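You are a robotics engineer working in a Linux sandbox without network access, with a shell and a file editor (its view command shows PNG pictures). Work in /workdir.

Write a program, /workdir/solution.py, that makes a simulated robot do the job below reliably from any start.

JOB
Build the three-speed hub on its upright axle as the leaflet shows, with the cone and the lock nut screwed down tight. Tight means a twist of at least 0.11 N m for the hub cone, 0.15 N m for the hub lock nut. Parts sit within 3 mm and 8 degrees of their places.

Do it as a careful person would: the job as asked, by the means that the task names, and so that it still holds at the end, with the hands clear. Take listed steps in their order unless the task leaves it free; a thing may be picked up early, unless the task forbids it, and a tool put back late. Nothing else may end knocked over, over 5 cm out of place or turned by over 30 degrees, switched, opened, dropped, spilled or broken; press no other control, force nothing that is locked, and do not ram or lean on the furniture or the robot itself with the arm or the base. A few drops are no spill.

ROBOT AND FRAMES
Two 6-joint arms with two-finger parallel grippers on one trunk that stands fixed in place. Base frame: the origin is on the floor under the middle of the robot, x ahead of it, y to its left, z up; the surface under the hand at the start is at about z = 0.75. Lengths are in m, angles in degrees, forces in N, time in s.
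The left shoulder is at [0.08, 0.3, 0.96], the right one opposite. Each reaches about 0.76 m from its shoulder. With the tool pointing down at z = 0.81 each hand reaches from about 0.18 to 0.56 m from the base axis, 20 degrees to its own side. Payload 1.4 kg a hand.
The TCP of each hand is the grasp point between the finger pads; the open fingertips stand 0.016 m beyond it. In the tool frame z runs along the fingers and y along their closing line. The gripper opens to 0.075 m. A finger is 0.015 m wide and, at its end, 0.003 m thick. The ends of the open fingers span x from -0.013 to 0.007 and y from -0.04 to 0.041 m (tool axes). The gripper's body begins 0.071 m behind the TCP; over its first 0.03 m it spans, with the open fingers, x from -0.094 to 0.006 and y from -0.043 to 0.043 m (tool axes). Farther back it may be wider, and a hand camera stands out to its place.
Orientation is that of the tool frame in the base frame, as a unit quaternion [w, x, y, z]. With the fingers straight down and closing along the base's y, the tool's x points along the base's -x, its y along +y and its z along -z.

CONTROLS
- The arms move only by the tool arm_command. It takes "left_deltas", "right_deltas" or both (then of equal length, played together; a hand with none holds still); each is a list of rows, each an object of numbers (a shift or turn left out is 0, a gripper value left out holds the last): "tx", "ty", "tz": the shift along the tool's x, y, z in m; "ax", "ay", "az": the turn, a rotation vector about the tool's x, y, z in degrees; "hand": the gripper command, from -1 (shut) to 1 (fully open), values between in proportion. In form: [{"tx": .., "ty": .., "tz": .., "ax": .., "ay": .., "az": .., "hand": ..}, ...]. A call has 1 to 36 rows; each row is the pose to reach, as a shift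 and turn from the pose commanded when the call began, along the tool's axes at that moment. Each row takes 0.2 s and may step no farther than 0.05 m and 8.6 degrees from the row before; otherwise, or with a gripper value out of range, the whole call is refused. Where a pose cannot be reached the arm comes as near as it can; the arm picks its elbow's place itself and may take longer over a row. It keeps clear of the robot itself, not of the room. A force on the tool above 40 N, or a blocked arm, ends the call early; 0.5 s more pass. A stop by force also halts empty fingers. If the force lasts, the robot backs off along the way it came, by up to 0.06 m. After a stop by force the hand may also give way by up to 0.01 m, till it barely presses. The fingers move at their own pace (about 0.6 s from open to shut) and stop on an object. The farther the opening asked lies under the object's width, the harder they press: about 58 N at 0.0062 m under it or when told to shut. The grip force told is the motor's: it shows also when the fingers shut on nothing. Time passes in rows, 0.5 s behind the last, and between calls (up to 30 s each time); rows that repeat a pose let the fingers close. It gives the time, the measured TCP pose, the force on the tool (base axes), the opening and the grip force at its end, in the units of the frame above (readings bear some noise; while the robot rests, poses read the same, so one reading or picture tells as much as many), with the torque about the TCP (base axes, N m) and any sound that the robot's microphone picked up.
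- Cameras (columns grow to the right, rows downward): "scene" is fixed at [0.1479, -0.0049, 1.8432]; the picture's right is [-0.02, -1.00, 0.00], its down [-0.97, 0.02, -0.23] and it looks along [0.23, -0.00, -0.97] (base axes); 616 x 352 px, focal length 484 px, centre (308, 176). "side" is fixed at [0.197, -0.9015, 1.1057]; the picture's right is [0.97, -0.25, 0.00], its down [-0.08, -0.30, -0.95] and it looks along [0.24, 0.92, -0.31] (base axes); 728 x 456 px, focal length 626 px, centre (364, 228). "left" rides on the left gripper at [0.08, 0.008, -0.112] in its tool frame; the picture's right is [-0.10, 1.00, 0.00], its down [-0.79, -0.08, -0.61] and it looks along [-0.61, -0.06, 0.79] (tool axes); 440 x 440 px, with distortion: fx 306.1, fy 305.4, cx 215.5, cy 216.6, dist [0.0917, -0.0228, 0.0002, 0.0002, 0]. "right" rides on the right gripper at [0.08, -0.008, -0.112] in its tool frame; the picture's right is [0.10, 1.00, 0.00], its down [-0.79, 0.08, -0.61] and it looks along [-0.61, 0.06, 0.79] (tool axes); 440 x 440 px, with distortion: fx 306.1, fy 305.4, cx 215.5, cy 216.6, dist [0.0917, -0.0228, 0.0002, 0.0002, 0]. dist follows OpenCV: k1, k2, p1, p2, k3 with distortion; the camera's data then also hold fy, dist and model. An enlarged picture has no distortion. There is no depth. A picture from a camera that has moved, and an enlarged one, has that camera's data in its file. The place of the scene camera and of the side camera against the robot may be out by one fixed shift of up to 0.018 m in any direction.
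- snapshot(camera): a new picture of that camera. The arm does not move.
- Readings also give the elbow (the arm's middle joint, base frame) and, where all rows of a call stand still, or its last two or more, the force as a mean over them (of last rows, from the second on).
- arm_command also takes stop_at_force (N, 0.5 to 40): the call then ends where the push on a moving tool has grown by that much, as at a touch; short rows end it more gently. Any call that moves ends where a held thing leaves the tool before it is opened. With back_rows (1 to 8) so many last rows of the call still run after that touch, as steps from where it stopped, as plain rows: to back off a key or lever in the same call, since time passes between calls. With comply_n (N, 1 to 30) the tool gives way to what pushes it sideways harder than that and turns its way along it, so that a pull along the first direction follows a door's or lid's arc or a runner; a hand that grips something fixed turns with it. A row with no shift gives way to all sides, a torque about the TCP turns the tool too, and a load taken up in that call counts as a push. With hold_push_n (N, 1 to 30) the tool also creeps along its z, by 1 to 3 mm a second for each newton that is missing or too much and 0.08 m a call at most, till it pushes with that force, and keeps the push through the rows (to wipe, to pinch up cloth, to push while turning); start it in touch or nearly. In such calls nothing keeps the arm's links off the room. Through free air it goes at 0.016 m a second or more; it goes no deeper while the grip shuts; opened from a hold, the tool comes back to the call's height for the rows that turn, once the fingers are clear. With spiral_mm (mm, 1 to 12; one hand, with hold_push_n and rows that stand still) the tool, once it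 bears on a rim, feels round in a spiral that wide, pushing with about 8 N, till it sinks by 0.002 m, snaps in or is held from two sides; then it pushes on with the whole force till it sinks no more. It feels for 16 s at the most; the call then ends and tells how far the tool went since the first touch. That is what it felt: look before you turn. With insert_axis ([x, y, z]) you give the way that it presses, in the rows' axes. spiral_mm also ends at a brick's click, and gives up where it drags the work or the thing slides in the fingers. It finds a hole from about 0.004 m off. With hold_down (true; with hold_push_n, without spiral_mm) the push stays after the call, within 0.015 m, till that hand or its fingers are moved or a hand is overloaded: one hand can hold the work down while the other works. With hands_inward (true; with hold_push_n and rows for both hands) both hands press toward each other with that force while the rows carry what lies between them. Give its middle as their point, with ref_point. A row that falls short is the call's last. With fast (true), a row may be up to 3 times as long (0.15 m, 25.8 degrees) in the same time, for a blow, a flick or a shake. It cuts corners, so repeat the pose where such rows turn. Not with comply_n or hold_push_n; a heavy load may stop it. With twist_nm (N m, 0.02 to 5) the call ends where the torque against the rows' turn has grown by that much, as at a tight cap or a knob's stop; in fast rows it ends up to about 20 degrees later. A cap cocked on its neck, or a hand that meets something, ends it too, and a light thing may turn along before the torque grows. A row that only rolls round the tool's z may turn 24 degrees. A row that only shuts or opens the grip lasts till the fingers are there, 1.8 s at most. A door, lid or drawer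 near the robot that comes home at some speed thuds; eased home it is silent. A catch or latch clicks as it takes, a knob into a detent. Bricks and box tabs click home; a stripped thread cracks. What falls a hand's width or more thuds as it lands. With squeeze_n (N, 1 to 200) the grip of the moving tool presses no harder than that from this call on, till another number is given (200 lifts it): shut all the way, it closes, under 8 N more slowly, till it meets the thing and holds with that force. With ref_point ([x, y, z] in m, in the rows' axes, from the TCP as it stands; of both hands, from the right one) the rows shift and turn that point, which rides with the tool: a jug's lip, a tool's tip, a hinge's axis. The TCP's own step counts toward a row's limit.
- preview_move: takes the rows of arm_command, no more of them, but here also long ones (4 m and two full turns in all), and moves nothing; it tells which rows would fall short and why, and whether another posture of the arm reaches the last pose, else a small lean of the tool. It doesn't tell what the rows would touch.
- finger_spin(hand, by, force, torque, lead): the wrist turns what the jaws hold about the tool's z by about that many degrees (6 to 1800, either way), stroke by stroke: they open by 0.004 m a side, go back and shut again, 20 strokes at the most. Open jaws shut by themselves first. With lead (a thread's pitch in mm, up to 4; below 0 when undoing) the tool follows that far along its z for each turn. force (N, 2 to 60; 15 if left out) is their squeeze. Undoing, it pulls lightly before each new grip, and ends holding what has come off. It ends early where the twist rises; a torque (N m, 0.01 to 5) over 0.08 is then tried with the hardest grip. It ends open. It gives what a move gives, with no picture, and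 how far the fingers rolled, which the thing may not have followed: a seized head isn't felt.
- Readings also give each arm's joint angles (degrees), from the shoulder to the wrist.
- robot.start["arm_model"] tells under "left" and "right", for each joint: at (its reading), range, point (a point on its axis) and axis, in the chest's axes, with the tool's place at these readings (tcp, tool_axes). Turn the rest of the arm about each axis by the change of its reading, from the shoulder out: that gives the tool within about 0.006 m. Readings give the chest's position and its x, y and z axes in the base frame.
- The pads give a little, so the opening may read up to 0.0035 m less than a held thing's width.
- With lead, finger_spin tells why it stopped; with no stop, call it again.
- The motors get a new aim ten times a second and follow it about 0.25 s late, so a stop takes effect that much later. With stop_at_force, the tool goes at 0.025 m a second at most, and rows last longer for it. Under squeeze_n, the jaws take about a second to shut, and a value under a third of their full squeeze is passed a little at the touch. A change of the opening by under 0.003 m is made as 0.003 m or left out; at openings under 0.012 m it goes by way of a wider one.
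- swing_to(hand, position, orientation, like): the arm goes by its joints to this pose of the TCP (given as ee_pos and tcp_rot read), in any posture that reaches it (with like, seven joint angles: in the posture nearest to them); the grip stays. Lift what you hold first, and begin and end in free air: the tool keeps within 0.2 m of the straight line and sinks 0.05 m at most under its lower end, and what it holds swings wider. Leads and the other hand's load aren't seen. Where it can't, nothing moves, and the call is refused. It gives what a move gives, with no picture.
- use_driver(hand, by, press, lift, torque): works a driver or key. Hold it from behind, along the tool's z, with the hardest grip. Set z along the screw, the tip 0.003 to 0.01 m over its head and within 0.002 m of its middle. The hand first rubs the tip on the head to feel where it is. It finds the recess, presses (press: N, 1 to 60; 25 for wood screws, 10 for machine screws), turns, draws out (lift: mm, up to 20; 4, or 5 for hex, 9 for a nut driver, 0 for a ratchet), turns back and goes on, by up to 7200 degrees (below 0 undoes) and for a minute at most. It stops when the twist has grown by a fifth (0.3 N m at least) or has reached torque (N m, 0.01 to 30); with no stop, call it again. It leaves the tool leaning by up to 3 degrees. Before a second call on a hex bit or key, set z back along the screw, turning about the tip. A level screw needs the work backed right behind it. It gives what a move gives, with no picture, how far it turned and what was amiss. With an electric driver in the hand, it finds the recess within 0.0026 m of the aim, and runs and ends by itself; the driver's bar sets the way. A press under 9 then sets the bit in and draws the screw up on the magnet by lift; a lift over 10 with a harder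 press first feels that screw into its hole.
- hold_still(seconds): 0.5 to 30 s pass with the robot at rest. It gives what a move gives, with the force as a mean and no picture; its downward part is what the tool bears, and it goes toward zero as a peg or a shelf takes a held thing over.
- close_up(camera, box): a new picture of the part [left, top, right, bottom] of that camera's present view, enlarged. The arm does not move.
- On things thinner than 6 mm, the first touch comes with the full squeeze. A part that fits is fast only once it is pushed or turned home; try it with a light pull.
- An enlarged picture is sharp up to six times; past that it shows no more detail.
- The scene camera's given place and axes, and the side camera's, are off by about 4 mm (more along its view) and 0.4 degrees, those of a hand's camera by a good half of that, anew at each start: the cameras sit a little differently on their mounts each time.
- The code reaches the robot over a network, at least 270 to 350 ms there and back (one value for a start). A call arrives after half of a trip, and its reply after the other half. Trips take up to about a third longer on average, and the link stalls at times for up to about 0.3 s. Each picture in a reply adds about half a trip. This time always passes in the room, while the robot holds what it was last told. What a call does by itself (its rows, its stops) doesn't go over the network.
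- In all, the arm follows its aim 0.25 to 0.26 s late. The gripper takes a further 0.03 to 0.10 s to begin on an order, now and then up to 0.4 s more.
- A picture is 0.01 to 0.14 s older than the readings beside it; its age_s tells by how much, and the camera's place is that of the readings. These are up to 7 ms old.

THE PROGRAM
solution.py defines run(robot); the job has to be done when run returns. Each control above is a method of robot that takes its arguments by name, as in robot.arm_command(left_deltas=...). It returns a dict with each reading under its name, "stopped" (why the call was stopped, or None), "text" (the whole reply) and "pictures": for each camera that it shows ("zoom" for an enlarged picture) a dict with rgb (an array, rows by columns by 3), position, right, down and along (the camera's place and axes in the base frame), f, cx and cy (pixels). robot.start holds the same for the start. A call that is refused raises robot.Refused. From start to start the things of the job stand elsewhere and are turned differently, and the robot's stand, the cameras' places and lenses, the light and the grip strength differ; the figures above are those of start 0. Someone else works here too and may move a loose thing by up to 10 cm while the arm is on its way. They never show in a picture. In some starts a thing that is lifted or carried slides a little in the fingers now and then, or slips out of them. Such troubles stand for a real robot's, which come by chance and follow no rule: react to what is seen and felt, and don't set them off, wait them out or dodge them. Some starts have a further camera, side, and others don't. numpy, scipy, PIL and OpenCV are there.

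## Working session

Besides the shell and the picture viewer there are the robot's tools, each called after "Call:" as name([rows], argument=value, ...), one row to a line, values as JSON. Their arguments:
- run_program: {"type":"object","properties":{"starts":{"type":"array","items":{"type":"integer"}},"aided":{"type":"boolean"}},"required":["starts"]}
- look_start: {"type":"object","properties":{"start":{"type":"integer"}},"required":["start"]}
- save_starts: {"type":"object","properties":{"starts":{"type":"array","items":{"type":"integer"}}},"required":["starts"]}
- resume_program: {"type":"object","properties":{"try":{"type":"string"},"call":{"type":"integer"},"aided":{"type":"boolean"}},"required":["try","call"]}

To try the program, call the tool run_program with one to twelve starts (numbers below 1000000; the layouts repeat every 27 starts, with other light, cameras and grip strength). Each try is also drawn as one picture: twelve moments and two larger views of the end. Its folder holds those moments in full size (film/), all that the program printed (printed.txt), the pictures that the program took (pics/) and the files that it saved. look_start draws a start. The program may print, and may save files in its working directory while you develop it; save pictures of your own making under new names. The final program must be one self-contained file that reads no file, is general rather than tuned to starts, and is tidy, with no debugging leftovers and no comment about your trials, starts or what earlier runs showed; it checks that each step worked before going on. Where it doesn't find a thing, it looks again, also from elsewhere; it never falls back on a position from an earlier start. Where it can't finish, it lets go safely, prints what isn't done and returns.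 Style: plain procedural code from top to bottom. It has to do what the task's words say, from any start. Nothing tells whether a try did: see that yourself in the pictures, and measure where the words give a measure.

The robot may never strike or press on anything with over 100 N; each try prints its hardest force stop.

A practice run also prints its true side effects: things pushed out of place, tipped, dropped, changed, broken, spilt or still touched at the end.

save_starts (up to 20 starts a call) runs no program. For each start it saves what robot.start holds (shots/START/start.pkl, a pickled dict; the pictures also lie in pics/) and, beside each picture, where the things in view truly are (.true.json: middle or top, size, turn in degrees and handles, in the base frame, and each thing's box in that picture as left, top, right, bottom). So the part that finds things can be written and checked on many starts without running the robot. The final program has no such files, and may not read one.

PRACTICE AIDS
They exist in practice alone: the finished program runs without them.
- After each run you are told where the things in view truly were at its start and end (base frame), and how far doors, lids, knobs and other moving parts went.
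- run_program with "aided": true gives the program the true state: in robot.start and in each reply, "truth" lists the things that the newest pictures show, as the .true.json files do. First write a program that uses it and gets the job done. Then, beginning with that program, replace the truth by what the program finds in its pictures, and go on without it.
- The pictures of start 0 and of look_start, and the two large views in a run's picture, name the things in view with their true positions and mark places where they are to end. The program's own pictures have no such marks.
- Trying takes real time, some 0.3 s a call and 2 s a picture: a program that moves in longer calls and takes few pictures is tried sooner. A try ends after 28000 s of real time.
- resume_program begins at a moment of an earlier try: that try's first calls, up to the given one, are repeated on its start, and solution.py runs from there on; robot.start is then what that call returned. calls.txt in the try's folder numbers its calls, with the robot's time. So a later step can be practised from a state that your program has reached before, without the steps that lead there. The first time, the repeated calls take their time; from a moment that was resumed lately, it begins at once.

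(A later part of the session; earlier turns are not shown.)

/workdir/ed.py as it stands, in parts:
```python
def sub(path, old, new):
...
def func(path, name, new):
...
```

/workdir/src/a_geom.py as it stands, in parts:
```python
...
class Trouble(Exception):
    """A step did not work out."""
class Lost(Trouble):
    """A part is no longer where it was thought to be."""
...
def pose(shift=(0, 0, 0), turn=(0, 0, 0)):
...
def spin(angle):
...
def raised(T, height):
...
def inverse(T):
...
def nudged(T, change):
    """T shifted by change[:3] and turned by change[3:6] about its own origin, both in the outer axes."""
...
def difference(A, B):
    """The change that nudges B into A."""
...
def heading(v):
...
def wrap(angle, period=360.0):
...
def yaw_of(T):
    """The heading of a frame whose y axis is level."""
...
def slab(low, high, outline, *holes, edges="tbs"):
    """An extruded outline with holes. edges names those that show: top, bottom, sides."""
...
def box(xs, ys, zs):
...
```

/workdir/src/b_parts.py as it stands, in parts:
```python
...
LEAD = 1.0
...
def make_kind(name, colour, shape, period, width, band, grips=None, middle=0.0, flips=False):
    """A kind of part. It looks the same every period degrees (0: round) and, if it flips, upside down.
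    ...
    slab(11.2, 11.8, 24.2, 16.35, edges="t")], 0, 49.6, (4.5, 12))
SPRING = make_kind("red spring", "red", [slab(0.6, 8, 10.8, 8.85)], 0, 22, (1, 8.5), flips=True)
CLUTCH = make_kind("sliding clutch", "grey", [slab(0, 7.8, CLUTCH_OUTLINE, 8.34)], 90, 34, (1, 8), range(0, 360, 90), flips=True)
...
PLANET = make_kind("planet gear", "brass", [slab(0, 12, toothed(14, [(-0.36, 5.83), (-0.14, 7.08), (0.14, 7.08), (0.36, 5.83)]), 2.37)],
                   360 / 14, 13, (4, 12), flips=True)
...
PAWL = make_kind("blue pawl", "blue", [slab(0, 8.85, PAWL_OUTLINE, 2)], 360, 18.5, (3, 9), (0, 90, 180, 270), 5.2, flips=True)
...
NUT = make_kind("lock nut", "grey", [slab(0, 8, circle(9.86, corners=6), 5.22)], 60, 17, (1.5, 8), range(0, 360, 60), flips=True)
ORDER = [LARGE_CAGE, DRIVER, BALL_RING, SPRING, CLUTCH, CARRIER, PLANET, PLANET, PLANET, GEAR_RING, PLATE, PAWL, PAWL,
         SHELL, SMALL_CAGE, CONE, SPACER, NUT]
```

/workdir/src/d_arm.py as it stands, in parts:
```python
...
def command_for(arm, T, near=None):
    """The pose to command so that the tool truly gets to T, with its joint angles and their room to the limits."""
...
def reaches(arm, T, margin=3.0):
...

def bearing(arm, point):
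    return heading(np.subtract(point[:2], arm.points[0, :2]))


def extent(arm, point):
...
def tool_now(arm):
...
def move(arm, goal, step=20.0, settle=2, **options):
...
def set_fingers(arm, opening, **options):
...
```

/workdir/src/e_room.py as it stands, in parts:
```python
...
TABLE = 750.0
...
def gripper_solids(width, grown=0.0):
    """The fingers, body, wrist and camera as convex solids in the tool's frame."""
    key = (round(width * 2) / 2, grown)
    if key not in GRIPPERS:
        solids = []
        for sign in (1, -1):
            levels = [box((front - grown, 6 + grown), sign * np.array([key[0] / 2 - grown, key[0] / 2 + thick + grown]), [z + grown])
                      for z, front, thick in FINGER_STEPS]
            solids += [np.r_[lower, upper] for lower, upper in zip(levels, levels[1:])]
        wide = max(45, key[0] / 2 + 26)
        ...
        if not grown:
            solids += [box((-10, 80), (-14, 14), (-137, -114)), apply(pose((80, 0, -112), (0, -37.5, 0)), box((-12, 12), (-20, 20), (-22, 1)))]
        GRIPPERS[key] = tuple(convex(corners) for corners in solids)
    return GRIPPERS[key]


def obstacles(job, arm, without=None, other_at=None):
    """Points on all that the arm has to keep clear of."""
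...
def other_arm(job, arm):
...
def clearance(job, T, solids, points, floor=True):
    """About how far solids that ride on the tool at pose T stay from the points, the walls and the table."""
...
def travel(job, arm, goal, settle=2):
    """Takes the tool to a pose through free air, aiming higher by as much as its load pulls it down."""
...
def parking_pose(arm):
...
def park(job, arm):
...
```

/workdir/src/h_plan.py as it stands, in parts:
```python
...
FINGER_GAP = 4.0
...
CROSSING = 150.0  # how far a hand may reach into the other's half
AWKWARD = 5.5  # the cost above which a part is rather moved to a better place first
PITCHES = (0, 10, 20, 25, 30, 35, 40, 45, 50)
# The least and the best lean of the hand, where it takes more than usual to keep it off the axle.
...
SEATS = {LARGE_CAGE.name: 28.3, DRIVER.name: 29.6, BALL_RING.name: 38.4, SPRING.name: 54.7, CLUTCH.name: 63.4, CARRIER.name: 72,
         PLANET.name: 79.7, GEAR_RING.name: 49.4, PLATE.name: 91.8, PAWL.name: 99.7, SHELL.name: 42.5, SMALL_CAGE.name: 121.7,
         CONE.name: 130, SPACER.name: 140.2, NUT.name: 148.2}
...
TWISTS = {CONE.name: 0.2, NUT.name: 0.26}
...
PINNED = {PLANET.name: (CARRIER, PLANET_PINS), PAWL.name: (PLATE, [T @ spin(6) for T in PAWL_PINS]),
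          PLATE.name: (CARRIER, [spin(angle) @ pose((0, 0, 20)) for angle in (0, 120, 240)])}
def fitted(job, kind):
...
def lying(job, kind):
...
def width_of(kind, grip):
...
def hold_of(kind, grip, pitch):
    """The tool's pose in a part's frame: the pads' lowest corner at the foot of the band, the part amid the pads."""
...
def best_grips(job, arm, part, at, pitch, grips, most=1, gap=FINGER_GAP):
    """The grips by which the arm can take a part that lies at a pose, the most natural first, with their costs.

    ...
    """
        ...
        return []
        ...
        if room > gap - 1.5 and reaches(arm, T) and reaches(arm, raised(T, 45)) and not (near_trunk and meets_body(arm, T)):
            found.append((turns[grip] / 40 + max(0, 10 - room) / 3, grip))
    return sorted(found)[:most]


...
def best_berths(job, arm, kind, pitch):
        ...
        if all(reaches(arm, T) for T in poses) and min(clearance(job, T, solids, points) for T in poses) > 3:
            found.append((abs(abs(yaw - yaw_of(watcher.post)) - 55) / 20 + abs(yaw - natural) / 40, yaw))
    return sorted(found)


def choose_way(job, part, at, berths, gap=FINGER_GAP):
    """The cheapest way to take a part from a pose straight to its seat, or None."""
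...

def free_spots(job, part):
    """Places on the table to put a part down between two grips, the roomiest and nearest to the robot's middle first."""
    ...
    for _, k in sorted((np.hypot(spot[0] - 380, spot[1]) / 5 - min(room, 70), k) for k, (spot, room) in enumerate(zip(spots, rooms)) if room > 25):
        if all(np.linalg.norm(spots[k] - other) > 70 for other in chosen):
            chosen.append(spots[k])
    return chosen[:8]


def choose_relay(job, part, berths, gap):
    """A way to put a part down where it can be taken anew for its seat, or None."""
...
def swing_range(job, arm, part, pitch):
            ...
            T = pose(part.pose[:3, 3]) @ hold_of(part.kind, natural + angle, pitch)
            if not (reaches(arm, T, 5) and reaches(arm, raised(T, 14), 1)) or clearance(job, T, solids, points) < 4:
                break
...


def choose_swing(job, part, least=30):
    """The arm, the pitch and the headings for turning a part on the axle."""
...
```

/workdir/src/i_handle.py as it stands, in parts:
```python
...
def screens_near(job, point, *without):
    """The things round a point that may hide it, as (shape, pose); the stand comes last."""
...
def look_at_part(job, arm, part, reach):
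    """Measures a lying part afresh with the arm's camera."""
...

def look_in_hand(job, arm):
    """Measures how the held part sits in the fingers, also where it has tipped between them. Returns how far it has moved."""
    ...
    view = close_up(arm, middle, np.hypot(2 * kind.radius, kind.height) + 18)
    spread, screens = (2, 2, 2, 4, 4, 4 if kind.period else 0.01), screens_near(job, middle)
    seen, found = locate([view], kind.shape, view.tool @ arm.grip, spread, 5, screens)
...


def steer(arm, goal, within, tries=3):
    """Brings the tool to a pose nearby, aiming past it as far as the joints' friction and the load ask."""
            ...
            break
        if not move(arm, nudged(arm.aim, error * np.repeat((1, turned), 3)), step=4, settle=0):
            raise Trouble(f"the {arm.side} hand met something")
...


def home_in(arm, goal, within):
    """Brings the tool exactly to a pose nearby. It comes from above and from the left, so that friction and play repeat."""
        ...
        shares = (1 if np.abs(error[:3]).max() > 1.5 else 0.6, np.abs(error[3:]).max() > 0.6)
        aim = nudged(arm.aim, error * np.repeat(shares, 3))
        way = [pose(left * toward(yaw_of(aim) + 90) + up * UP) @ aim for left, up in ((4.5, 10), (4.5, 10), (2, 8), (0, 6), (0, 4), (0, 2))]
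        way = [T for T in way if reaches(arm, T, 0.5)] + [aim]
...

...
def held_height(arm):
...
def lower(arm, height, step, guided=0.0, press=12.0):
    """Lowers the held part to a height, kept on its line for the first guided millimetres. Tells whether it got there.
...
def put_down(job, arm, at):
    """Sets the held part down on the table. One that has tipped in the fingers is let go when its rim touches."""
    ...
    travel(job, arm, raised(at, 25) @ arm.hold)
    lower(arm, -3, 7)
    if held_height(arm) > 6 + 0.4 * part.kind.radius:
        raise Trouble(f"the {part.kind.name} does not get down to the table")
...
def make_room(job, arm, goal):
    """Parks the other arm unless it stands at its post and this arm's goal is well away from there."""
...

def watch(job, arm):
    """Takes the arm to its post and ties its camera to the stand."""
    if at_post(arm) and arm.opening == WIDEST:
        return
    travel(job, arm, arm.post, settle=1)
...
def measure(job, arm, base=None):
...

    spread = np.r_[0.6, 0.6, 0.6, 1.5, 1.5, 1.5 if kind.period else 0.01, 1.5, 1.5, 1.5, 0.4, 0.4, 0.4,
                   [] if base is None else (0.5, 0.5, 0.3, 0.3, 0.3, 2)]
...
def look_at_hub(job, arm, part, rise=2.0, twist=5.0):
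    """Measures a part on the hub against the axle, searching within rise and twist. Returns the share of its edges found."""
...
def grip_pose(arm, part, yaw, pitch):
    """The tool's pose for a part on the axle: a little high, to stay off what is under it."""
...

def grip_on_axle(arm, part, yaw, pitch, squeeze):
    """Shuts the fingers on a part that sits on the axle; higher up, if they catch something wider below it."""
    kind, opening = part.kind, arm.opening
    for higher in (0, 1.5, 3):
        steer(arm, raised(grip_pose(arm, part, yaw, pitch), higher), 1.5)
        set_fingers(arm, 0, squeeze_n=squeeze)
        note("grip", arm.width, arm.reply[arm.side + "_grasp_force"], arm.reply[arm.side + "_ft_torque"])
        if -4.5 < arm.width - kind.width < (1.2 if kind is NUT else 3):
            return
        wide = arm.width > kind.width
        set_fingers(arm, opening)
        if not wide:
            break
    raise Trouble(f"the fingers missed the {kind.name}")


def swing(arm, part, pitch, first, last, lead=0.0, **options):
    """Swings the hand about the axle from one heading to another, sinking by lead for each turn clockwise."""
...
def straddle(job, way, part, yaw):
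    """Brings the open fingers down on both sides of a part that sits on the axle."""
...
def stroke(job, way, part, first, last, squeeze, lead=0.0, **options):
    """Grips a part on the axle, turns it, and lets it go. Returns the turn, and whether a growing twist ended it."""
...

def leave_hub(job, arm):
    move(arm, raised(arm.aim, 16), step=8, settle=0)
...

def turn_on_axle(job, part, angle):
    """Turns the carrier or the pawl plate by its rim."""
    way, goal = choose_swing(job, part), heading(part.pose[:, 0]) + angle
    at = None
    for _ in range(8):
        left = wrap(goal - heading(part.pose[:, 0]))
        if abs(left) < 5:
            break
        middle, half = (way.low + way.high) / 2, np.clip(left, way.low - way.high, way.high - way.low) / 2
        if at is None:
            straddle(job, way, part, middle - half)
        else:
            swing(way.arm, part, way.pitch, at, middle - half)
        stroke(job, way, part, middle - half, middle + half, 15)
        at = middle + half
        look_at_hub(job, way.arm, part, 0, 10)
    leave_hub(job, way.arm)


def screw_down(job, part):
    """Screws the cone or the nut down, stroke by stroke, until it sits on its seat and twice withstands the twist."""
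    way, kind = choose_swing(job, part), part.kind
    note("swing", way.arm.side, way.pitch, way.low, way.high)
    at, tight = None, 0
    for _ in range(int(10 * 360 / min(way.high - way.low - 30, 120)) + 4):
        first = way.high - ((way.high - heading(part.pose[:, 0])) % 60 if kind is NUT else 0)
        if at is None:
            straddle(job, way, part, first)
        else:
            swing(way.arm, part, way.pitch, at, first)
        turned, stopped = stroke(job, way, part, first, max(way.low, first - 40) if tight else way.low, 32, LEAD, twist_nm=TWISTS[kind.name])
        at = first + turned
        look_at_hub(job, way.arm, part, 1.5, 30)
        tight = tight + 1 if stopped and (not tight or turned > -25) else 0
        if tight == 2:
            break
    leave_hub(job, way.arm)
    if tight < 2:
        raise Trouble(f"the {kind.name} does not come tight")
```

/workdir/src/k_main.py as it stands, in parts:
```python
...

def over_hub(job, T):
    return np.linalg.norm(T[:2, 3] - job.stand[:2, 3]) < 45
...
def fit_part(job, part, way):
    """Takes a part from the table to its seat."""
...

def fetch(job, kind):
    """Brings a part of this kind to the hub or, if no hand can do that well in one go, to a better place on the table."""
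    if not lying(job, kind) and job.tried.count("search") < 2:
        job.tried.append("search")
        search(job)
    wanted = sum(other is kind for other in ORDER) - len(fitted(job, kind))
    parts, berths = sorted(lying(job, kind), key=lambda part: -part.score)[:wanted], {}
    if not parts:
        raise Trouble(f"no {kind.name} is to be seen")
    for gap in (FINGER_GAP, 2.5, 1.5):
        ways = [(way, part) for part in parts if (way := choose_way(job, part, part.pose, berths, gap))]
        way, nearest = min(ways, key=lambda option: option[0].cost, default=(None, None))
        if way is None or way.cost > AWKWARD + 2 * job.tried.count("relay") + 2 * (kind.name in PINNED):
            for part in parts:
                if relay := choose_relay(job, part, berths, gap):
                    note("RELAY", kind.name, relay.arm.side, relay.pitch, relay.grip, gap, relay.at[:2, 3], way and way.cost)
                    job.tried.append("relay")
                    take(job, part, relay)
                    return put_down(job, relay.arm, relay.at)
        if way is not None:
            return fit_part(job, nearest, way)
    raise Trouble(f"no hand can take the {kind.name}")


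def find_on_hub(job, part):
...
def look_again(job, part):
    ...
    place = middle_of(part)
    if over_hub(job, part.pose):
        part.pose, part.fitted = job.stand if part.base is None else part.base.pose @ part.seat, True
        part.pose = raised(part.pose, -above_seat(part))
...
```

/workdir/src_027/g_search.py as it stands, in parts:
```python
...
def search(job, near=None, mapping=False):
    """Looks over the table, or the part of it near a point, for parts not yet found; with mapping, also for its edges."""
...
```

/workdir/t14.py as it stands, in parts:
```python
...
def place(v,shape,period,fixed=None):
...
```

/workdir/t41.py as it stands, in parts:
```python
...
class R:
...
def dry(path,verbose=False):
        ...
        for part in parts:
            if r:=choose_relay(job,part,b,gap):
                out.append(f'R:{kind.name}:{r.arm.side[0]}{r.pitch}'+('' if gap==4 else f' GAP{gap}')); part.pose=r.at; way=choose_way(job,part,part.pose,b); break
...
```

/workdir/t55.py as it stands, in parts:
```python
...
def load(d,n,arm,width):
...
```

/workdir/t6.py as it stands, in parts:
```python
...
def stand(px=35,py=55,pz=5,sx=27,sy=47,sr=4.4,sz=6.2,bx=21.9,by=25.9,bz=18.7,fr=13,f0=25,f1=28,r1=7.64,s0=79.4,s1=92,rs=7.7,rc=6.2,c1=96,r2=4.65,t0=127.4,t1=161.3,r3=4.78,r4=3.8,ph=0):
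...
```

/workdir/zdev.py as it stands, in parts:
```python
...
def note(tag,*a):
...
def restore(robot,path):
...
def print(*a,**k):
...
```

View /tmp/m.png

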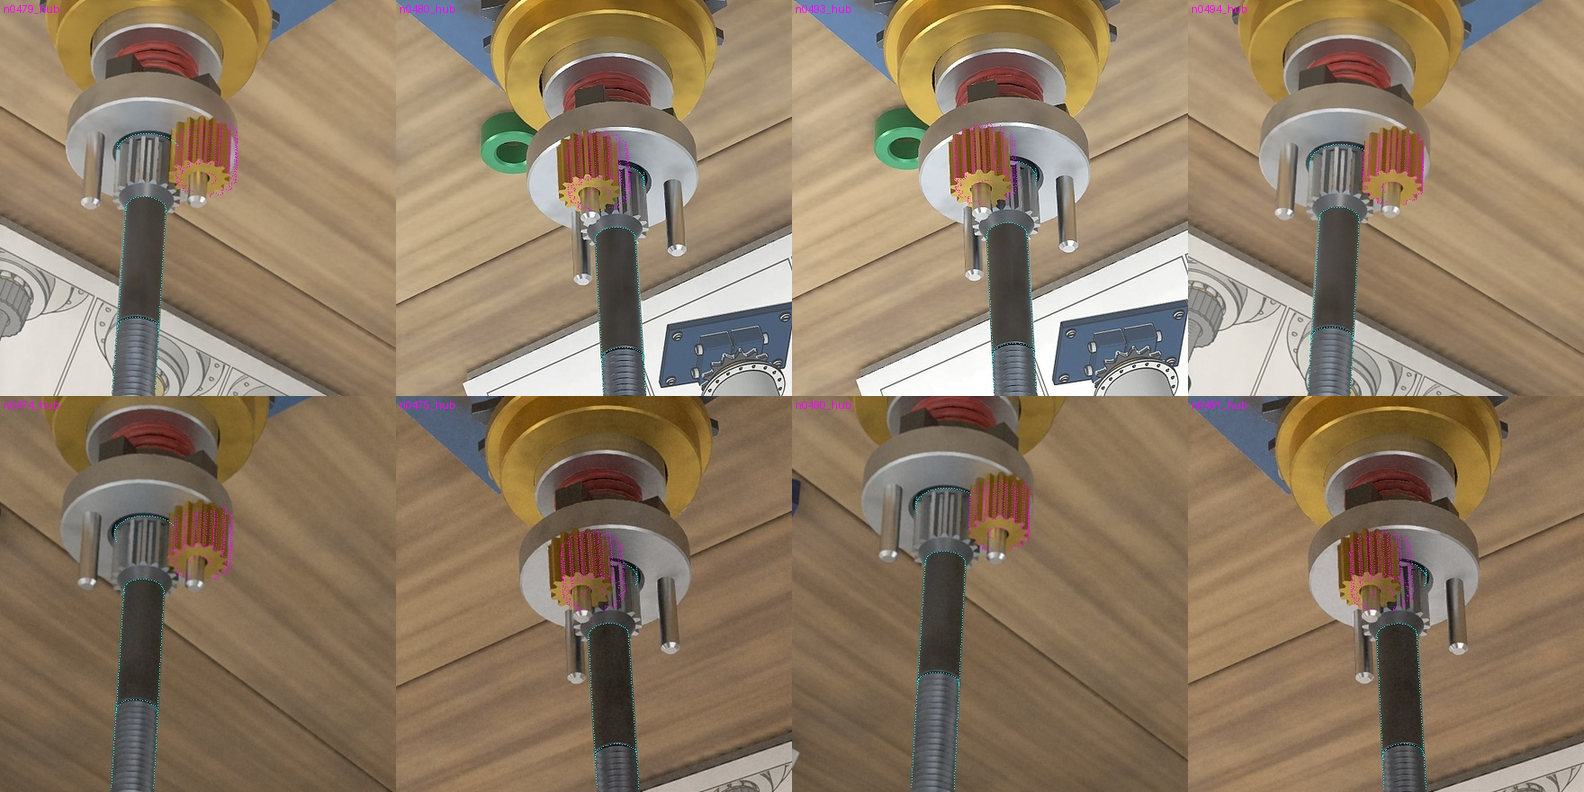

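```bash
cd /workdir && rm -rf src_030 && cp -r src src_030 && cat ed.py && cat > e1.py <<'EOF'
from ed import *
# spring
sub('b_parts.py','''SPRING = make_kind("red spring", "red", [slab(0.6, 8, 10.8, 8.85)], 0, 22, (1, 8.5), flips=True)''',
'''SPRING = make_kind("red spring", "red", [slab(0, 0.6, 10.5, 9.2, edges="b"), slab(0.6, 8.2, 10.8, 8.9, edges="s"),
                                         slab(8.2, 8.8, 10.5, 9.2, edges="t")], 0, 22, (1, 8.5), flips=True)''')
# camera box
sub('e_room.py','box((-12, 12), (-20, 20), (-22, 1))','box((-14, 14), (-25, 25), (-24, 3))')
# stretch
sub('d_arm.py','''def bearing(arm, point):''','''def stretch(arm, T):
    """By how many degrees the elbow is straighter at a pose than is good: nearly stretched, the arm steers badly."""
    return max(0.0, 62 - command_for(arm, T)[1][2])


def bearing(arm, point):''')
sub('h_plan.py','found.append((turns[grip] / 40 + max(0, 10 - room) / 3, grip))','found.append((turns[grip] / 40 + max(0, 10 - room) / 3 + stretch(arm, T) / 9, grip))')
sub('h_plan.py','found.append((abs(abs(yaw - yaw_of(watcher.post)) - 55) / 20 + abs(yaw - natural) / 40, yaw))',
 'found.append((abs(abs(yaw - yaw_of(watcher.post)) - 55) / 20 + abs(yaw - natural) / 40 + stretch(arm, poses[0]) / 7, yaw))')
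func('h_plan.py','choose_relay','''def choose_relay(job, part, berths, gap, limit):
    """A way to put a part down where it can be taken anew for its seat at a cost under the limit, or None."""
    kind, best = part.kind, None
    picks = [(cost + abs(pitch - 20) / 15 + extent(arm, part.pose[:3, 3]) / 400 + job.tried.count((arm.side, pitch)), arm, pitch, grip)
             for arm in job.arms for pitch in (-20, -10) + PITCHES
             for cost, grip in best_grips(job, arm, part, part.pose, pitch, kind.grips, 2 if kind is PAWL else 1, gap)]
    for spot in free_spots(job, part):
        rated = set()
        for _, arm, pitch, grip in sorted(picks, key=lambda pick: pick[0])[:8]:
            for turn in (0, 30, -30, 60, -60, 90, -90):
                yaw = round((bearing(arm, spot) + turn - grip) / 15) * 15
                at, key = pose((*spot, TABLE), (0, 0, yaw)) @ pose((-kind.middle, 0, 0)), yaw % 360 if kind is PAWL else 0
                if key not in rated and best_grips(job, arm, part, at, pitch, [grip]):
                    rated.add(key)
                    way = choose_way(job, part, at, berths, FINGER_GAP + 1.5)
                    if way and way.cost < limit:
                        best, limit = SimpleNamespace(arm=arm, pitch=pitch, grip=grip, gap=gap, at=at, spot=tuple(spot)), way.cost
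                        if limit < awkward(kind) - 2:
                            return best
    return best
''')
sub('h_plan.py','''AWKWARD = 5.5  # the cost above which a part is rather moved to a better place first
''','')
sub('h_plan.py','''def free_spots(job, part):''','''def awkward(kind):
    """The cost above which a part is rather moved to a better place first."""
    return 8 if kind.name in PINNED else 6


def free_spots(job, part):''')
sub('h_plan.py','''        if all(np.linalg.norm(spots[k] - other) > 70 for other in chosen):''','''        if tuple(spots[k]) not in job.tried and all(np.linalg.norm(spots[k] - other) > 55 for other in chosen):''')
sub('h_plan.py','return chosen[:8]','return chosen[:10]')
sub('h_plan.py','''            if not (reaches(arm, T, 5) and reaches(arm, raised(T, 14), 1)) or clearance(job, T, solids, points) < 4:''',
'''            if not reaches(arm, T, 5) or stretch(arm, T) > 17 or clearance(job, T, solids, points) < 4:''')
func('k_main.py','fetch','''def fetch(job, kind):
    """Brings a part of this kind to the hub or, if no hand can do that well in one go, to a better place on the table."""
    if not lying(job, kind) and job.tried.count("search") < 2:
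        job.tried.append("search")
        search(job)
    wanted = sum(other is kind for other in ORDER) - len(fitted(job, kind))
    parts, berths = sorted(lying(job, kind), key=lambda part: -part.score)[:wanted], {}
    if not parts:
        raise Trouble(f"no {kind.name} is to be seen")
    for gap in (FINGER_GAP, 2.5, 1.5):
        ways = [(way, part) for part in parts if (way := choose_way(job, part, part.pose, berths, gap))]
        way, nearest = min(ways, key=lambda option: option[0].cost, default=(None, None))
        cost = np.inf if way is None else way.cost - 2 * job.tried.count("relay")
        for part in parts if cost > awkward(kind) else ():
            if relay := choose_relay(job, part, berths, gap, cost - 2.5):
                note("RELAY", kind.name, relay.arm.side, relay.pitch, relay.grip, gap, relay.at[:2, 3], cost)
                job.tried += ["relay", relay.spot]
                take(job, part, relay)
                put_down(job, relay.arm, relay.at)
                return park(job, relay.arm)
        if way is not None:
            return fit_part(job, nearest, way)
    raise Trouble(f"no hand can take the {kind.name}")
''')
sub('k_main.py','''        watch(job, arm)
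    if max(look_at_hub''','''        watch(job, arm)
    if part.kind in (PLANET, PAWL):
        look_at_hub(job, arms[-1], part.base, 0, 25)
    if max(look_at_hub''')
sub('k_main.py','''    if over_hub(job, part.pose):
        part.pose, part.fitted''','''    if place[2] > TABLE + 25 and over_hub(job, part.pose, 100):
        part.pose, part.fitted''')
func('k_main.py','over_hub','''def over_hub(job, T, within=45):
    return np.linalg.norm(T[:2, 3] - job.stand[:2, 3]) < within
''')
# handling
sub('i_handle.py','''def look_in_hand(job, arm):''','''def tilt_freedom(kind):
    """How freely a fit may tilt a held part. The spring's slanted end turns would fake a tilt."""
    return 0.003 if kind is SPRING else 1


def look_in_hand(job, arm):''')
sub('i_handle.py','''    spread, screens = (2, 2, 2, 4, 4, 4 if kind.period else 0.01), screens_near(job, middle)''',
'''    spread, screens = (2, 2, 2, *[4 * tilt_freedom(kind)] * 2, 4 if kind.period else 0.01), screens_near(job, middle)''')
sub('i_handle.py','''np.r_[0.6, 0.6, 0.6, 1.5, 1.5, 1.5 if kind.period else 0.01,''','''np.r_[0.6, 0.6, 0.6, [1.5 * tilt_freedom(kind)] * 2, 1.5 if kind.period else 0.01,''')
sub('i_handle.py','''def steer(arm, goal, within, tries=3):''','''def aim_past(arm, goal, change):
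    """The aim after a change, but no farther past the goal than friction and load can ask: more would push on something."""
    aim = nudged(arm.aim, change)
    past = (aim - goal)[:3, 3]
    return pose(np.r_[past[:2] * min(0, 13 / max(np.hypot(*past[:2]), 1) - 1), max(0, -11 - past[2])]) @ aim


def steer(arm, goal, within, tries=3):''')
sub('i_handle.py','move(arm, nudged(arm.aim, error * np.repeat((1, turned), 3)), step=4, settle=0)','move(arm, aim_past(arm, goal, error * np.repeat((1, turned), 3)), step=4, settle=0)')
sub('i_handle.py','aim = nudged(arm.aim, error * np.repeat(shares, 3))','aim = aim_past(arm, goal, error * np.repeat(shares, 3))')
func('i_handle.py','take','''def close_on(job, arm, part, hold, width):
    """Brings the fingers exactly round a lying part and shuts them; higher up, if they catch something wider below.

    Returns the hold that they have got.
    """
    opening = arm.opening
    for _ in range(3):
        for _ in range(3):
            steer(arm, part.pose @ hold, 0.9)
            look_at_part(job, arm, part, 3)
            off = np.abs(difference(part.pose @ hold, tool_now(arm))[:3]).max()
            if off < 1.3:
                break
        if off > 3.5:
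            raise Trouble(f"the fingers can't get round the {part.kind.name}")
        set_fingers(arm, 0)
        note("width", arm.width, arm.reply[arm.side + "_grasp_force"])
        if -4.5 < arm.width - width < 2.5:
            return hold
        if arm.width < width:
            break
        set_fingers(arm, opening)
        hold = raised(hold, 1.2)
        move(arm, raised(arm.aim, 5), settle=0)
    raise Lost(part, "was missed by the fingers")


def take(job, part, way):
    """Picks a part up from the table."""
    arm, kind = way.arm, part.kind
    hold, width = hold_of(kind, way.grip, way.pitch), width_of(kind, way.grip)
    job.tried.append((arm.side, way.pitch))
    above = kind.height - kind.band[0] + 12
    make_room(job, arm, raised(part.pose @ hold, above))
    set_fingers(arm, width + 2 * way.gap, squeeze_n=200)
    travel(job, arm, raised(part.pose @ hold, above))
    planned = heading(part.pose[:, 0])
    look_at_part(job, arm, part, 15)
    turn = heading(part.pose[:, 0]) - planned
    if kind.period >= 60 and abs(wrap(turn, kind.period)) > 15:
        raise Trouble(f"the {kind.name} lies otherwise than thought")
    if kind.period:
        part.pose = part.pose @ spin(wrap(turn, kind.period) - turn)
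    steer(arm, raised(part.pose @ hold, above - 5), 1.5, 2)
    if not move(arm, raised(arm.aim, 6 - above), step=7, settle=0):
        raise Trouble(f"the fingers met something on their way to the {kind.name}")
    arm.hold = close_on(job, arm, part, hold, width)
    arm.held, arm.grip, arm.bias = part, inverse(tool_now(arm)) @ part.pose, np.eye(4)
    arm.grip[1, 3] = inverse(hold)[1, 3]
    for rise in (24, 14, 14):
        if held_height(arm) < 11 and not move(arm, raised(arm.aim, rise), step=8, settle=1):
            raise Trouble(f"the {kind.name} did not come up")
    look_in_hand(job, arm)
''')
sub('i_handle.py','    lower(arm, -3, 7)\n','    lower(arm, -2, 6, press=7)\n')
func('i_handle.py','grip_on_axle','''def grip_on_axle(arm, part, yaw, pitch, squeeze):
    """Shuts the fingers on a part that sits on the axle; higher up, if they catch something wider below it."""
    kind, opening, goal = part.kind, arm.opening, grip_pose(arm, part, yaw, pitch)
    for _ in range(4):
        steer(arm, goal, 1.5)
        if abs(goal[2, 3] - tool_now(arm)[2, 3]) > 1.8:
            home_in(arm, goal, 1.5, 0)
        set_fingers(arm, 0, squeeze_n=squeeze)
        note("grip", arm.width, arm.reply[arm.side + "_grasp_force"], arm.reply[arm.side + "_ft_torque"])
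        if -4.5 < arm.width - kind.width < (1.2 if kind is NUT else 3):
            return
        goal = raised(goal, 1.5 if arm.width > kind.width else -1)
        set_fingers(arm, opening)
    raise Trouble(f"the fingers missed the {kind.name}")
''')
sub('i_handle.py','def home_in(arm, goal, within):','def home_in(arm, goal, within, aside=4.5):')
sub('i_handle.py','''for left, up in ((4.5, 10), (4.5, 10), (2, 8), (0, 6), (0, 4), (0, 2))]''','''
               for left, up in ((aside, 10), (aside, 10), (0.45 * aside, 8), (0, 6), (0, 4), (0, 2))]''')
sub('i_handle.py','@ aim \n','@ aim\n')
func('i_handle.py','leave_hub','''def doorway(way, yaw):
    """The heading nearest to yaw along which the hand has reach to spare for coming to the hub and leaving it."""
    middle = (way.low + way.high) / 2
    return float(np.clip(yaw, middle - 25, middle + 25))


def leave_hub(job, way, part, yaw):
    swing(way.arm, part, way.pitch, yaw, doorway(way, yaw))
    move(way.arm, raised(way.arm.aim, 16), step=8, settle=0)
    park(job, way.arm)
''')
func('i_handle.py','turn_on_axle','''def turn_on_axle(job, part, angle):
    """Turns the carrier or the pawl plate by its rim."""
    way, goal = choose_swing(job, part), heading(part.pose[:, 0]) + angle
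    middle = (way.low + way.high) / 2
    at = doorway(way, middle - angle / 2)
    straddle(job, way, part, at)
    for _ in range(8):
        left = wrap(goal - heading(part.pose[:, 0]))
        if abs(left) < 5:
            break
        half = np.clip(left, way.low - way.high, way.high - way.low) / 2
        swing(way.arm, part, way.pitch, at, middle - half)
        stroke(job, way, part, middle - half, middle + half, 15)
        at = middle + half
        look_at_hub(job, way.arm, part, 0, 10)
    leave_hub(job, way, part, at)
''')
func('i_handle.py','screw_down','''def screw_down(job, part):
    """Screws the cone or the nut down, stroke by stroke, until it withstands the twist in two strokes running."""
    way, kind = choose_swing(job, part), part.kind
    note("swing", way.arm.side, way.pitch, way.low, way.high)
    at, tight = doorway(way, way.high), 0
    straddle(job, way, part, at)
    for _ in range(int(10 * 360 / min(way.high - way.low - 30, 120)) + 4):
        first = way.high - ((way.high - heading(part.pose[:, 0])) % 60 if kind is NUT else 0)
        swing(way.arm, part, way.pitch, at, first)
        turned, stopped = stroke(job, way, part, first, way.low, 32, LEAD, twist_nm=TWISTS[kind.name])
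        at = first + turned
        look_at_hub(job, way.arm, part, 1.5, 30)
        tight = tight + 1 if stopped and (not tight or turned > -50) else int(stopped)
        if tight == 2:
            break
    leave_hub(job, way, part, at)
    if tight < 2:
        raise Trouble(f"the {kind.name} does not come tight")
''')
EOF
python3 e1.py && sed -i 's/choose_relay(job,part,b,gap)/choose_relay(job,part,b,gap,np.inf)/' t41.py && ./mk.sh zdev.py x8.py && ls -d runs/*/cp_0.pkl | wc -l; ls -d runs/02[0-9]*/cp_0.pkl | tr '\n' ' '; nproc
```

```text
def sub(path, old, new):
    p='/workdir/src/'+path; s=open(p).read()
    assert s.count(old)==1, (path, s.count(old), old[:60])
    open(p,'w').write(s.replace(old,new))
def func(path, name, new):
    import re
    p='/workdir/src/'+path; s=open(p).read()
    m=re.search(r'^def %s\(.*?(?=^\S|\Z)'%name, s, re.S|re.M); assert m, name
    m=re.search(r'^def %s\(.*?\n(?:(?:[ \t].*)?\n)*'%name, s, re.M)
    tail='\n\n' if s[m.end():].strip() else ''
    open(p,'w').write(s[:m.start()]+(new.strip('\n')+'\n'+tail if new.strip() else '')+s[m.end():])
27
runs/024_start6/cp_0.pkl runs/025_start1/cp_0.pkl runs/025_start2/cp_0.pkl runs/025_start6/cp_0.pkl runs/027_start1/cp_0.pkl runs/027_start2/cp_0.pkl runs/027_start30/cp_0.pkl runs/027_start31/cp_0.pkl runs/027_start32/cp_0.pkl runs/027_start34/cp_0.pkl runs/027_start35/cp_0.pkl runs/027_start36/cp_0.pkl runs/027_start6/cp_0.pkl 2
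```

```bash
cd /workdir && ls -d runs/*/cp_0.pkl | grep -E "027|030" > /tmp/l.txt; (timeout 570 python3 t41.py $(sed -n '1~2p' /tmp/l.txt) > /tmp/a.txt 2>&1 & timeout 570 python3 t41.py $(sed -n '2~2p' /tmp/l.txt) > /tmp/b.txt 2>&1; wait); cat /tmp/a.txt /tmp/b.txt
```

```text
027_start1 | 18 | R:sliding clutch:r10 GAP2.5 | R:blue pawl:r20 | R:blue pawl:r45 GAP1.5 | r25:150 | r25:150
027_start30 | 17 | R:blue pawl:r20 | R:blue pawl:r0 | r25:150 | r25:150
027_start32 | 18 | R:blue pawl:l25 | l25:150 | l25:150
027_start35 | 17 | R:blue pawl:l20 | R:blue pawl:r20 | r25:150 | r25:150
027_start6 | 16 | r25:150 | r25:150
030_start12 | 16 | R:blue pawl:r20 | R:blue pawl:r20 | l25:150 | l25:150
030_start14 | 15 | R:blue pawl:r20 | l25:130 | l30:130
030_start16 | 16 | R:blue pawl:l50 | l25:140 | l25:130
030_start18 | 16 | R:blue pawl:r30 | l25:150 | NONE lock nut
030_start20 | 17 | r25:150 | r25:150
030_start37 | 17 | R:blue pawl:r20 | r25:150 | r25:150
027_start2 | 16 | R:blue pawl:r10 | r25:150 | r25:150
027_start31 | 16 | R:blue pawl:l20 | R:blue pawl:l20 | l25:150 | l25:150
027_start34 | 15 | l25:150 | l25:150
027_start36 | 17 | GAP2.5 red spring | r25:150 | r25:150
030_start11 | 16 | R:blue pawl:l30 GAP2.5 | r40:130 | r40:130
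030_start13 | 21 | R:blue pawl:r-20 | R:blue pawl:l20 | r25:150 | r25:150
030_start15 | 17 | R:blue pawl:l35 | R:blue pawl:r20 | l25:150 | l25:150
030_start17 | 19 | R:blue pawl:r0 | r25:150 | r25:150
030_start19 | 17 | l35:130 | r40:130
030_start21 | 15 | R:blue pawl:l20 | l25:150 | l25:150
```

```bash
cd /workdir && cat > t57.py <<'EOF'
exec(open('t41.py').read().split('def dry')[0])
job=restore(R(),'runs/030_start18/cp_0.pkl'); job.tried=[]
print(job.stand[:3,3],heading(job.stand[:,0]),[l.corners[:4].mean(0) for l in job.leaflet])
nut=[p for p in job.parts if p.kind is NUT][0]; print(nut.pose[:3,3],heading(nut.pose[:,0]))
for p in job.parts:
    if p is not nut: p.pose=raised(job.stand,SEATS[p.kind.name]); p.fitted=True
for arm in job.arms:
    for pitch in (-20,-10,0,10,20,30,40):
        print(arm.side,pitch,best_grips(job,arm,nut,nut.pose,pitch,NUT.grips,3),end=' ')
        for g in NUT.grips:
            T=nut.pose@hold_of(NUT,g,pitch)
            if abs(wrap(yaw_of(T)-bearing(arm,T[:3,3])))<115:
                so=gripper_solids(25)
                print('|',round(yaw_of(T)),round(command_for(arm,T)[2]),round(clearance(job,T,so,obstacles(job,arm,nut,parking_pose(other_arm(job,arm))),False),1),end=' ')
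        print()
EOF
python3 t57.py
```

```text
[489.44 106.64 750.  ] 1.5022709359600284 [array([793.2 ,  73.61, 750.  ])]
[532.5  100.54 750.  ] 14.446507144832658
right -20 [] | 14 -90 -12.7 | 74 -90 -7.6 | 134 -90 -16.5 | -46 -90 -3.1 
right -10 [] | 14 -90 -7.2 | 74 -90 -13.6 | 134 -90 -17.2 | -46 -90 -3.1 
right 0 [] | 14 -90 -9.5 | 74 -90 -15.2 | 134 -90 -25.6 | -46 -90 -11.2 
right 10 [] | 14 -90 -14.6 | 74 -90 -16.5 | 134 -90 -22.3 | -46 -90 -15.6 
right 20 [] | 14 -90 -16.4 | 74 -90 -16.5 | 134 -90 -17.7 | -46 -90 -16.4 
right 30 [] | 14 -90 -29.9 | 74 -90 -16.5 | 134 -90 -15.9 | -46 -90 -25.6 
right 40 [] | 14 28 -29.8 | 74 21 -16.4 | 134 -90 -6.7 | -46 -90 -22.2 
left -20 [] | 14 -90 -12.7 | 74 26 -7.6 | -106 -90 -12.3 | -46 -90 -3.1 
left -10 [] | 14 -90 -7.2 | 74 26 -13.6 | -106 7 -16.0 | -46 -90 -3.1 
left 0 [] | 14 -90 -9.5 | 74 24 -15.2 | -106 19 -15.2 | -46 -90 -11.2 
left 10 [] | 14 25 -14.6 | 74 21 -16.5 | -106 24 -16.5 | -46 25 -15.6 
left 20 [] | 14 46 -16.4 | 74 15 -16.5 | -106 26 -16.4 | -46 49 -16.4 
left 30 [] | 14 60 -29.9 | 74 4 -16.5 | -106 26 -16.5 | -46 65 -25.6 
left 40 [] | 14 60 -29.8 | 74 -90 -16.4 | -106 25 -16.3 | -46 71 -22.2 
```

```bash
cd /workdir && grep -B2 -A1 "FOUND lock nut" runs/030_start18/log.txt | cut -c1-150; python3 - <<'EOF'
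import json,glob
for f in glob.glob('/workdir/shots/18/pics/*scene.true.json'):
    j=json.load(open(f)); L=j if isinstance(j,list) else j.get('things',j)
    for t in L: print(t.get('name'),t.get('middle') or t.get('top'))
EOF
sed -n 1,148p src/g_search.py
```

```text
90 123 identify 
91 123 identify lock nut 0.65 | hub cone 0.15 |
91 123 FOUND lock nut [532.5 100.54] 14.45 0.65
91 123 identify 
large hub ball cage None
sprocket driver None
brass ball ring None
red clutch spring None
sliding clutch None
planet carrier None
toothed gear ring None
pawl plate None
hub shell None
small hub ball cage None
green axle spacer None
planet gear None
planet gear None
blue pawl None
blue pawl None
hub cone None
# ---------------------------------------------------------------- telling parts from the wood

WOOD = np.array([0.20, 0.32], np.float32)
# For each colour: its tint against the wood, and the least and the most that it stands out.
COLOURS = {"brass": ((0.08, 0.6), 0, 2), "grey": ((-0.2, -0.3), 0, 0.7), "blue": ((-0.34, -0.68), 0.55, 2),
           "green": ((-0.9, 0.1), 0.4, 3), "red": ((0.66, -0.2), 0.3, 3)}
KINDS = list({kind.name: kind for kind in ORDER}.values())


def against_wood(view):
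    """Each pixel's tint less that of the wood round it, and how far apart the two are."""
    tint = (tints(view)[..., :2] - view.arm.grey).astype(np.float32)
    coarse = cv2.resize(tint, (55, 55), interpolation=cv2.INTER_AREA)
    wood = np.broadcast_to(WOOD, coarse.shape)
    for blur, within in ((25, 0.18), (8, 0.12), (5, 0.1)):
        like = (np.linalg.norm((coarse - wood) * (1.5, 1), axis=2, keepdims=True) < within).astype(np.float32)
        wood = (cv2.GaussianBlur(coarse * like, (0, 0), blur) + 0.01 * wood) / (cv2.GaussianBlur(like, (0, 0), blur)[..., None] + 0.01)
    tint = tint - cv2.resize(wood, tint.shape[1::-1])
    return tint, np.linalg.norm(tint * (1.5, 1), axis=2)


def silhouette(view, shape, T, shrink=1):
    """The pixels that a shape or a tuple of convex solids covers at pose T (camera frame)."""
    mask = np.zeros((view.rgb.shape[0] // shrink, view.rgb.shape[1] // shrink), np.uint8)

    def pixels(points):
        return (((to_pixels(view, apply(T, points)) + 0.5) / shrink - 0.5).clip(-3000, 3000) * 8).round().astype(np.int32)

    for piece in shape:
        if isinstance(shape, tuple):
            cv2.fillConvexPoly(mask, cv2.convexHull(pixels(piece.corners)), 1, shift=3)
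        else:
            for z in np.linspace(piece["low"], piece["high"], 2 + int((piece["high"] - piece["low"]) / 1.5)):
                cv2.fillPoly(mask, [pixels(np.c_[loop, np.full(len(loop), z)]) for loop in piece["loops"]], 1, shift=3)
    return mask


def grown(mask, radius):
    return cv2.dilate(mask.astype(np.uint8), cv2.getStructuringElement(cv2.MORPH_ELLIPSE, (2 * int(radius) + 1,) * 2))


def colour_map(tint, apart, colour):
    """For each pixel: 1 if it has a part's colour, 0 if it is wood, a little for any other colour."""
    middle, least, most = COLOURS[colour]
    alike = (tint @ unit(np.array(middle)) > 0.8 * np.linalg.norm(tint, axis=2)) & (apart > least) & (apart < most)
    return np.clip((apart - 0.08) / 0.1, 0, 1) * np.where(alike, 1.0, 0.25)


def known_pixels(job, view, margin):
    """The pixels that show the gripper, the stand, the leaflet or a part already found, widened by margin millimetres."""
    back, size = inverse(view.eye), np.array(view.rgb.shape[1::-1])
    mask = silhouette(view, gripper_solids(view.arm.width, 2.5)[:-1], inverse(view.arm.mount))
    for shape, T in [(STAND + AXLE, job.stand), (job.leaflet, np.eye(4))] + [(part.kind.shape, part.pose) for part in job.parts]:
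        depth = max((back @ T)[2, 3], 200) if isinstance(shape, list) else 400
        if isinstance(shape, tuple) or (np.abs(to_pixels(view, (back @ T)[:3, 3]) - size / 2) < size / 2 + 170 * view.f / depth).all():
            mask |= grown(silhouette(view, shape, back @ T), 1 + margin * view.f / depth)
    return mask > 0


def slide(view, kind, at, maps):
    """Slides a kind's silhouette over the picture. Returns how well it fills a patch of its colour, and the pose there."""
    like, odd, free = maps
    T = inverse(view.eye) @ at
    inside = silhouette(view, kind.shape, T, 4)
    ring = grown(inside, 2 + view.f / T[2, 3]) - grown(inside, 1)
    if not inside.any():
        return 0.0, at
    x, y, w, h = cv2.boundingRect(ring | inside)

    def total(image, mask):
        return cv2.filter2D(image, -1, mask[y:y + h, x:x + w].astype(np.float32), borderType=cv2.BORDER_CONSTANT)

    seen = total(free, inside)
    fill = total(like * free, inside) / np.maximum(seen, 0.75 * inside.sum()) - total(odd * free, ring) / np.maximum(total(free, ring), 1)
    row, column = np.unravel_index(fill.argmax(), fill.shape)
    shift = 4 * np.array([column - x - w // 2, row - y - h // 2])
    return fill.max(), pose(on_level(view, to_pixels(view, T[:3, 3]) + shift, TABLE) - at[:3, 3]) @ at


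def fit_lying(view, kind, at, reach, screens):
    """Fits a part that lies near a pose, whichever way it is turned. Returns its pose and the share of its edges found."""
    spread = (reach, reach, 1, 0.3, 0.3, 5 if kind.period else 0.01)
    fits = [locate([view], kind.shape, at, spread, reach, screens)]
    if kind.period:
        back, middle = inverse(view.eye), pose((kind.middle, 0, 0))
        turned = [fits[0][0] @ middle @ spin(turn) @ inverse(middle) for turn in np.arange(7.5, kind.period - 3, 7.5)]
        turned.sort(key=lambda T: -edge_score(view, kind.shape, back @ T))
        fits += [locate([view], kind.shape, T, spread, 2, screens) for T in turned[:1 + int(kind.period // 120)]]
    T, found = max(fits, key=lambda fit: fit[1])
    return pose(T[:3, 3], (0, 0, heading(T[:, 0]))), found


def identify(job, view):
    """The best match between a kind of part and something unknown in an enlarged picture, as a part with its score."""
    tint, apart = against_wood(view)
    free, odd = (cv2.resize(image.astype(np.float32), None, fx=0.25, fy=0.25, interpolation=cv2.INTER_AREA)
                 for image in (~known_pixels(job, view, 1.5), apart > 0.16))
    likes = {colour: cv2.resize(colour_map(tint, apart, colour).astype(np.float32), free.shape[::-1], interpolation=cv2.INTER_AREA)
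             for colour in COLOURS}
    guesses = []
    for kind in KINDS:
        middle = on_level(view, np.array(view.rgb.shape[1::-1]) / 2, TABLE + kind.height / 2) * (1, 1, 0) + UP * TABLE
        poses = [pose(middle, (0, 0, yaw)) @ pose((-kind.middle, 0, 0)) for yaw in (range(0, kind.period, 15) if kind in (PAWL, CLUTCH) else [0])]
        guesses.append((*max((slide(view, kind, T, (likes[kind.colour], odd, free)) for T in poses), key=lambda guess: guess[0]), kind))
    parts = []
    for fill, at, kind in sorted(guesses, key=lambda guess: -guess[0])[:4]:
        if fill > 0.2:
            T, found = fit_lying(view, kind, at, 3, screens_near(job, at[:3, 3]))
            T[2, 3] = TABLE
            parts.append(SimpleNamespace(kind=kind, pose=T, score=found * (0.5 + 0.5 * fill), fitted=False, done=False, base=None, seat=None))
    note("identify", view, sorted(parts, key=lambda part: -part.score))
    return max(parts, key=lambda part: part.score, default=None)


# ---------------------------------------------------------------- searching the table

CELL = 5
CELLS = np.stack(np.meshgrid(np.arange(170, 900, CELL), np.arange(-660, 661, CELL), [TABLE], indexing="ij"), -1)[:, :, 0]
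LEAFLET = np.r_[box((-3, 250), (-220, 220), (0,)), box((110, 150), (-220, 220), (270,))]


def within_table(job, points):
    return ((points[..., :2] > job.table[0]) & (points[..., :2] < job.table[1])).all(-1)


def map_room(job, wood, looked):
    """Takes the table's edges from where wood was seen, and the leaflet from the wide patch behind the stand without any."""
    solid = cv2.morphologyEx(wood.astype(np.uint8), cv2.MORPH_OPEN, np.ones((5, 5)))
    xs, ys = CELLS[solid.sum(1) > 12, 0, 0], CELLS[0, solid.sum(0) > 12, 1]
    if len(xs) and len(ys):
        job.table = np.array([(xs.min(), ys.min()), (xs.max(), ys.max())])
        left, back = max(ys.max(), 400), max(xs.max(), 760)
        job.walls = TRUNK + (convex(box((-400, 2000), (left, 2000), (0, 2000))), convex(box((back, 2000), (-2000, 2000), (0, 2000))))
    offsets = np.stack(np.meshgrid(*[np.arange(-250, 251, CELL)] * 2, indexing="ij"), -1)
    behind_stand, best = (CELLS[..., 0] > job.stand[0, 3] + 70) & (np.abs(CELLS[..., 1] - job.stand[1, 3]) < 250), 1.35
    for yaw in range(-20, 21, 2):
        depth, side = offsets @ toward(yaw)[:2], np.abs(offsets @ toward(yaw + 90)[:2])
        inside = (depth > 0) & (depth < 80) & (side < 210)
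        around = (depth > -30) & (depth < 80) & (side < 240) & ~inside
        score = behind_stand * sum(cv2.filter2D(image.astype(np.float32), -1, np.float32(mask / mask.sum()), borderType=cv2.BORDER_CONSTANT)
                                   for image, mask in ((looked & ~wood, inside), (wood, around)))
        if score.max() > best:
            best, foot = score.max(), pose(CELLS.reshape(-1, 3)[score.argmax()], (0, 0, yaw))
            job.leaflet = (convex(apply(foot, LEAFLET)),)


def wood_cells(view, apart, gripper):
    """The cells of the table that a picture shows as bare wood, and those that it shows at all."""
```

```bash
cd /workdir && python3 mont.py /tmp/m.png 3 1 $(ls runs/030_start18/n0091_identify*.jpg | head -1) $(ls runs/030_start18/n00[89]*_scan.jpg | tail -1) ; python3 - <<'EOF'
import json,glob
for f in sorted(glob.glob('/workdir/shots/18/pics/*.true.json')):
    j=json.load(open(f)); L=j if isinstance(j,list) else j.get('things',j)
    print(f,[ (t['name'],[v for k,v in t.items() if k!='name'][0]) for t in L if 'nut' in t['name'] or 'stand' in t['name'] or 'axle' in t['name']])
EOF
grep FOUND runs/030_start18/log.txt | head -18 | cut -c1-70
```

```text
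/workdir/shots/18/pics/000_left.true.json [('green axle spacer', [0.599, -0.21, 0.754])]
/workdir/shots/18/pics/000_right.true.json [('green axle spacer', [0.599, -0.21, 0.754])]
/workdir/shots/18/pics/000_scene.true.json [('green axle spacer', [0.599, -0.21, 0.754])]
/workdir/shots/18/pics/000_side.true.json [('green axle spacer', [0.599, -0.21, 0.754])]
71 93 FOUND pawl plate [375.47 283.57] -157.87 0.72
72 93 FOUND sprocket driver [563.66 335.95] -5.78 0.65
73 93 FOUND planet gear [440.19 87.67] 17.55 0.62
73 93 FOUND gear ring [400.98 145.74] 0.0 0.57
74 93 FOUND planet carrier [669.72 401.88] 8.68 0.66
75 93 FOUND red spring [334.21 200.92] 0.0 0.69
76 93 FOUND sliding clutch [484.02 252.5] 47.6 0.73
77 93 FOUND blue pawl [559.68 -39.07] 39.92 0.79
77 93 FOUND small ball cage [519.7 -16.41] -0.0 0.74
78 93 FOUND planet gear [606.6 267.16] -5.37 0.65
79 93 FOUND blue pawl [431.5 -50.79] 34.93 0.81
89 123 FOUND hub cone [516.42 181.47] -0.0 0.62
89 123 FOUND large ball cage [600.21 119.45] -0.0 0.61
90 123 FOUND planet gear [362.96 501.55] 15.08 0.64
91 123 FOUND lock nut [532.5 100.54] 14.45 0.65
96 134 FOUND green spacer [601.16 -196.24] -0.0 0.73
105 150 FOUND hub shell [434.47 -211.75] -0.0 0.62
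111 159 FOUND brass ball ring [447.86 423.59] -0.0 0.77
```

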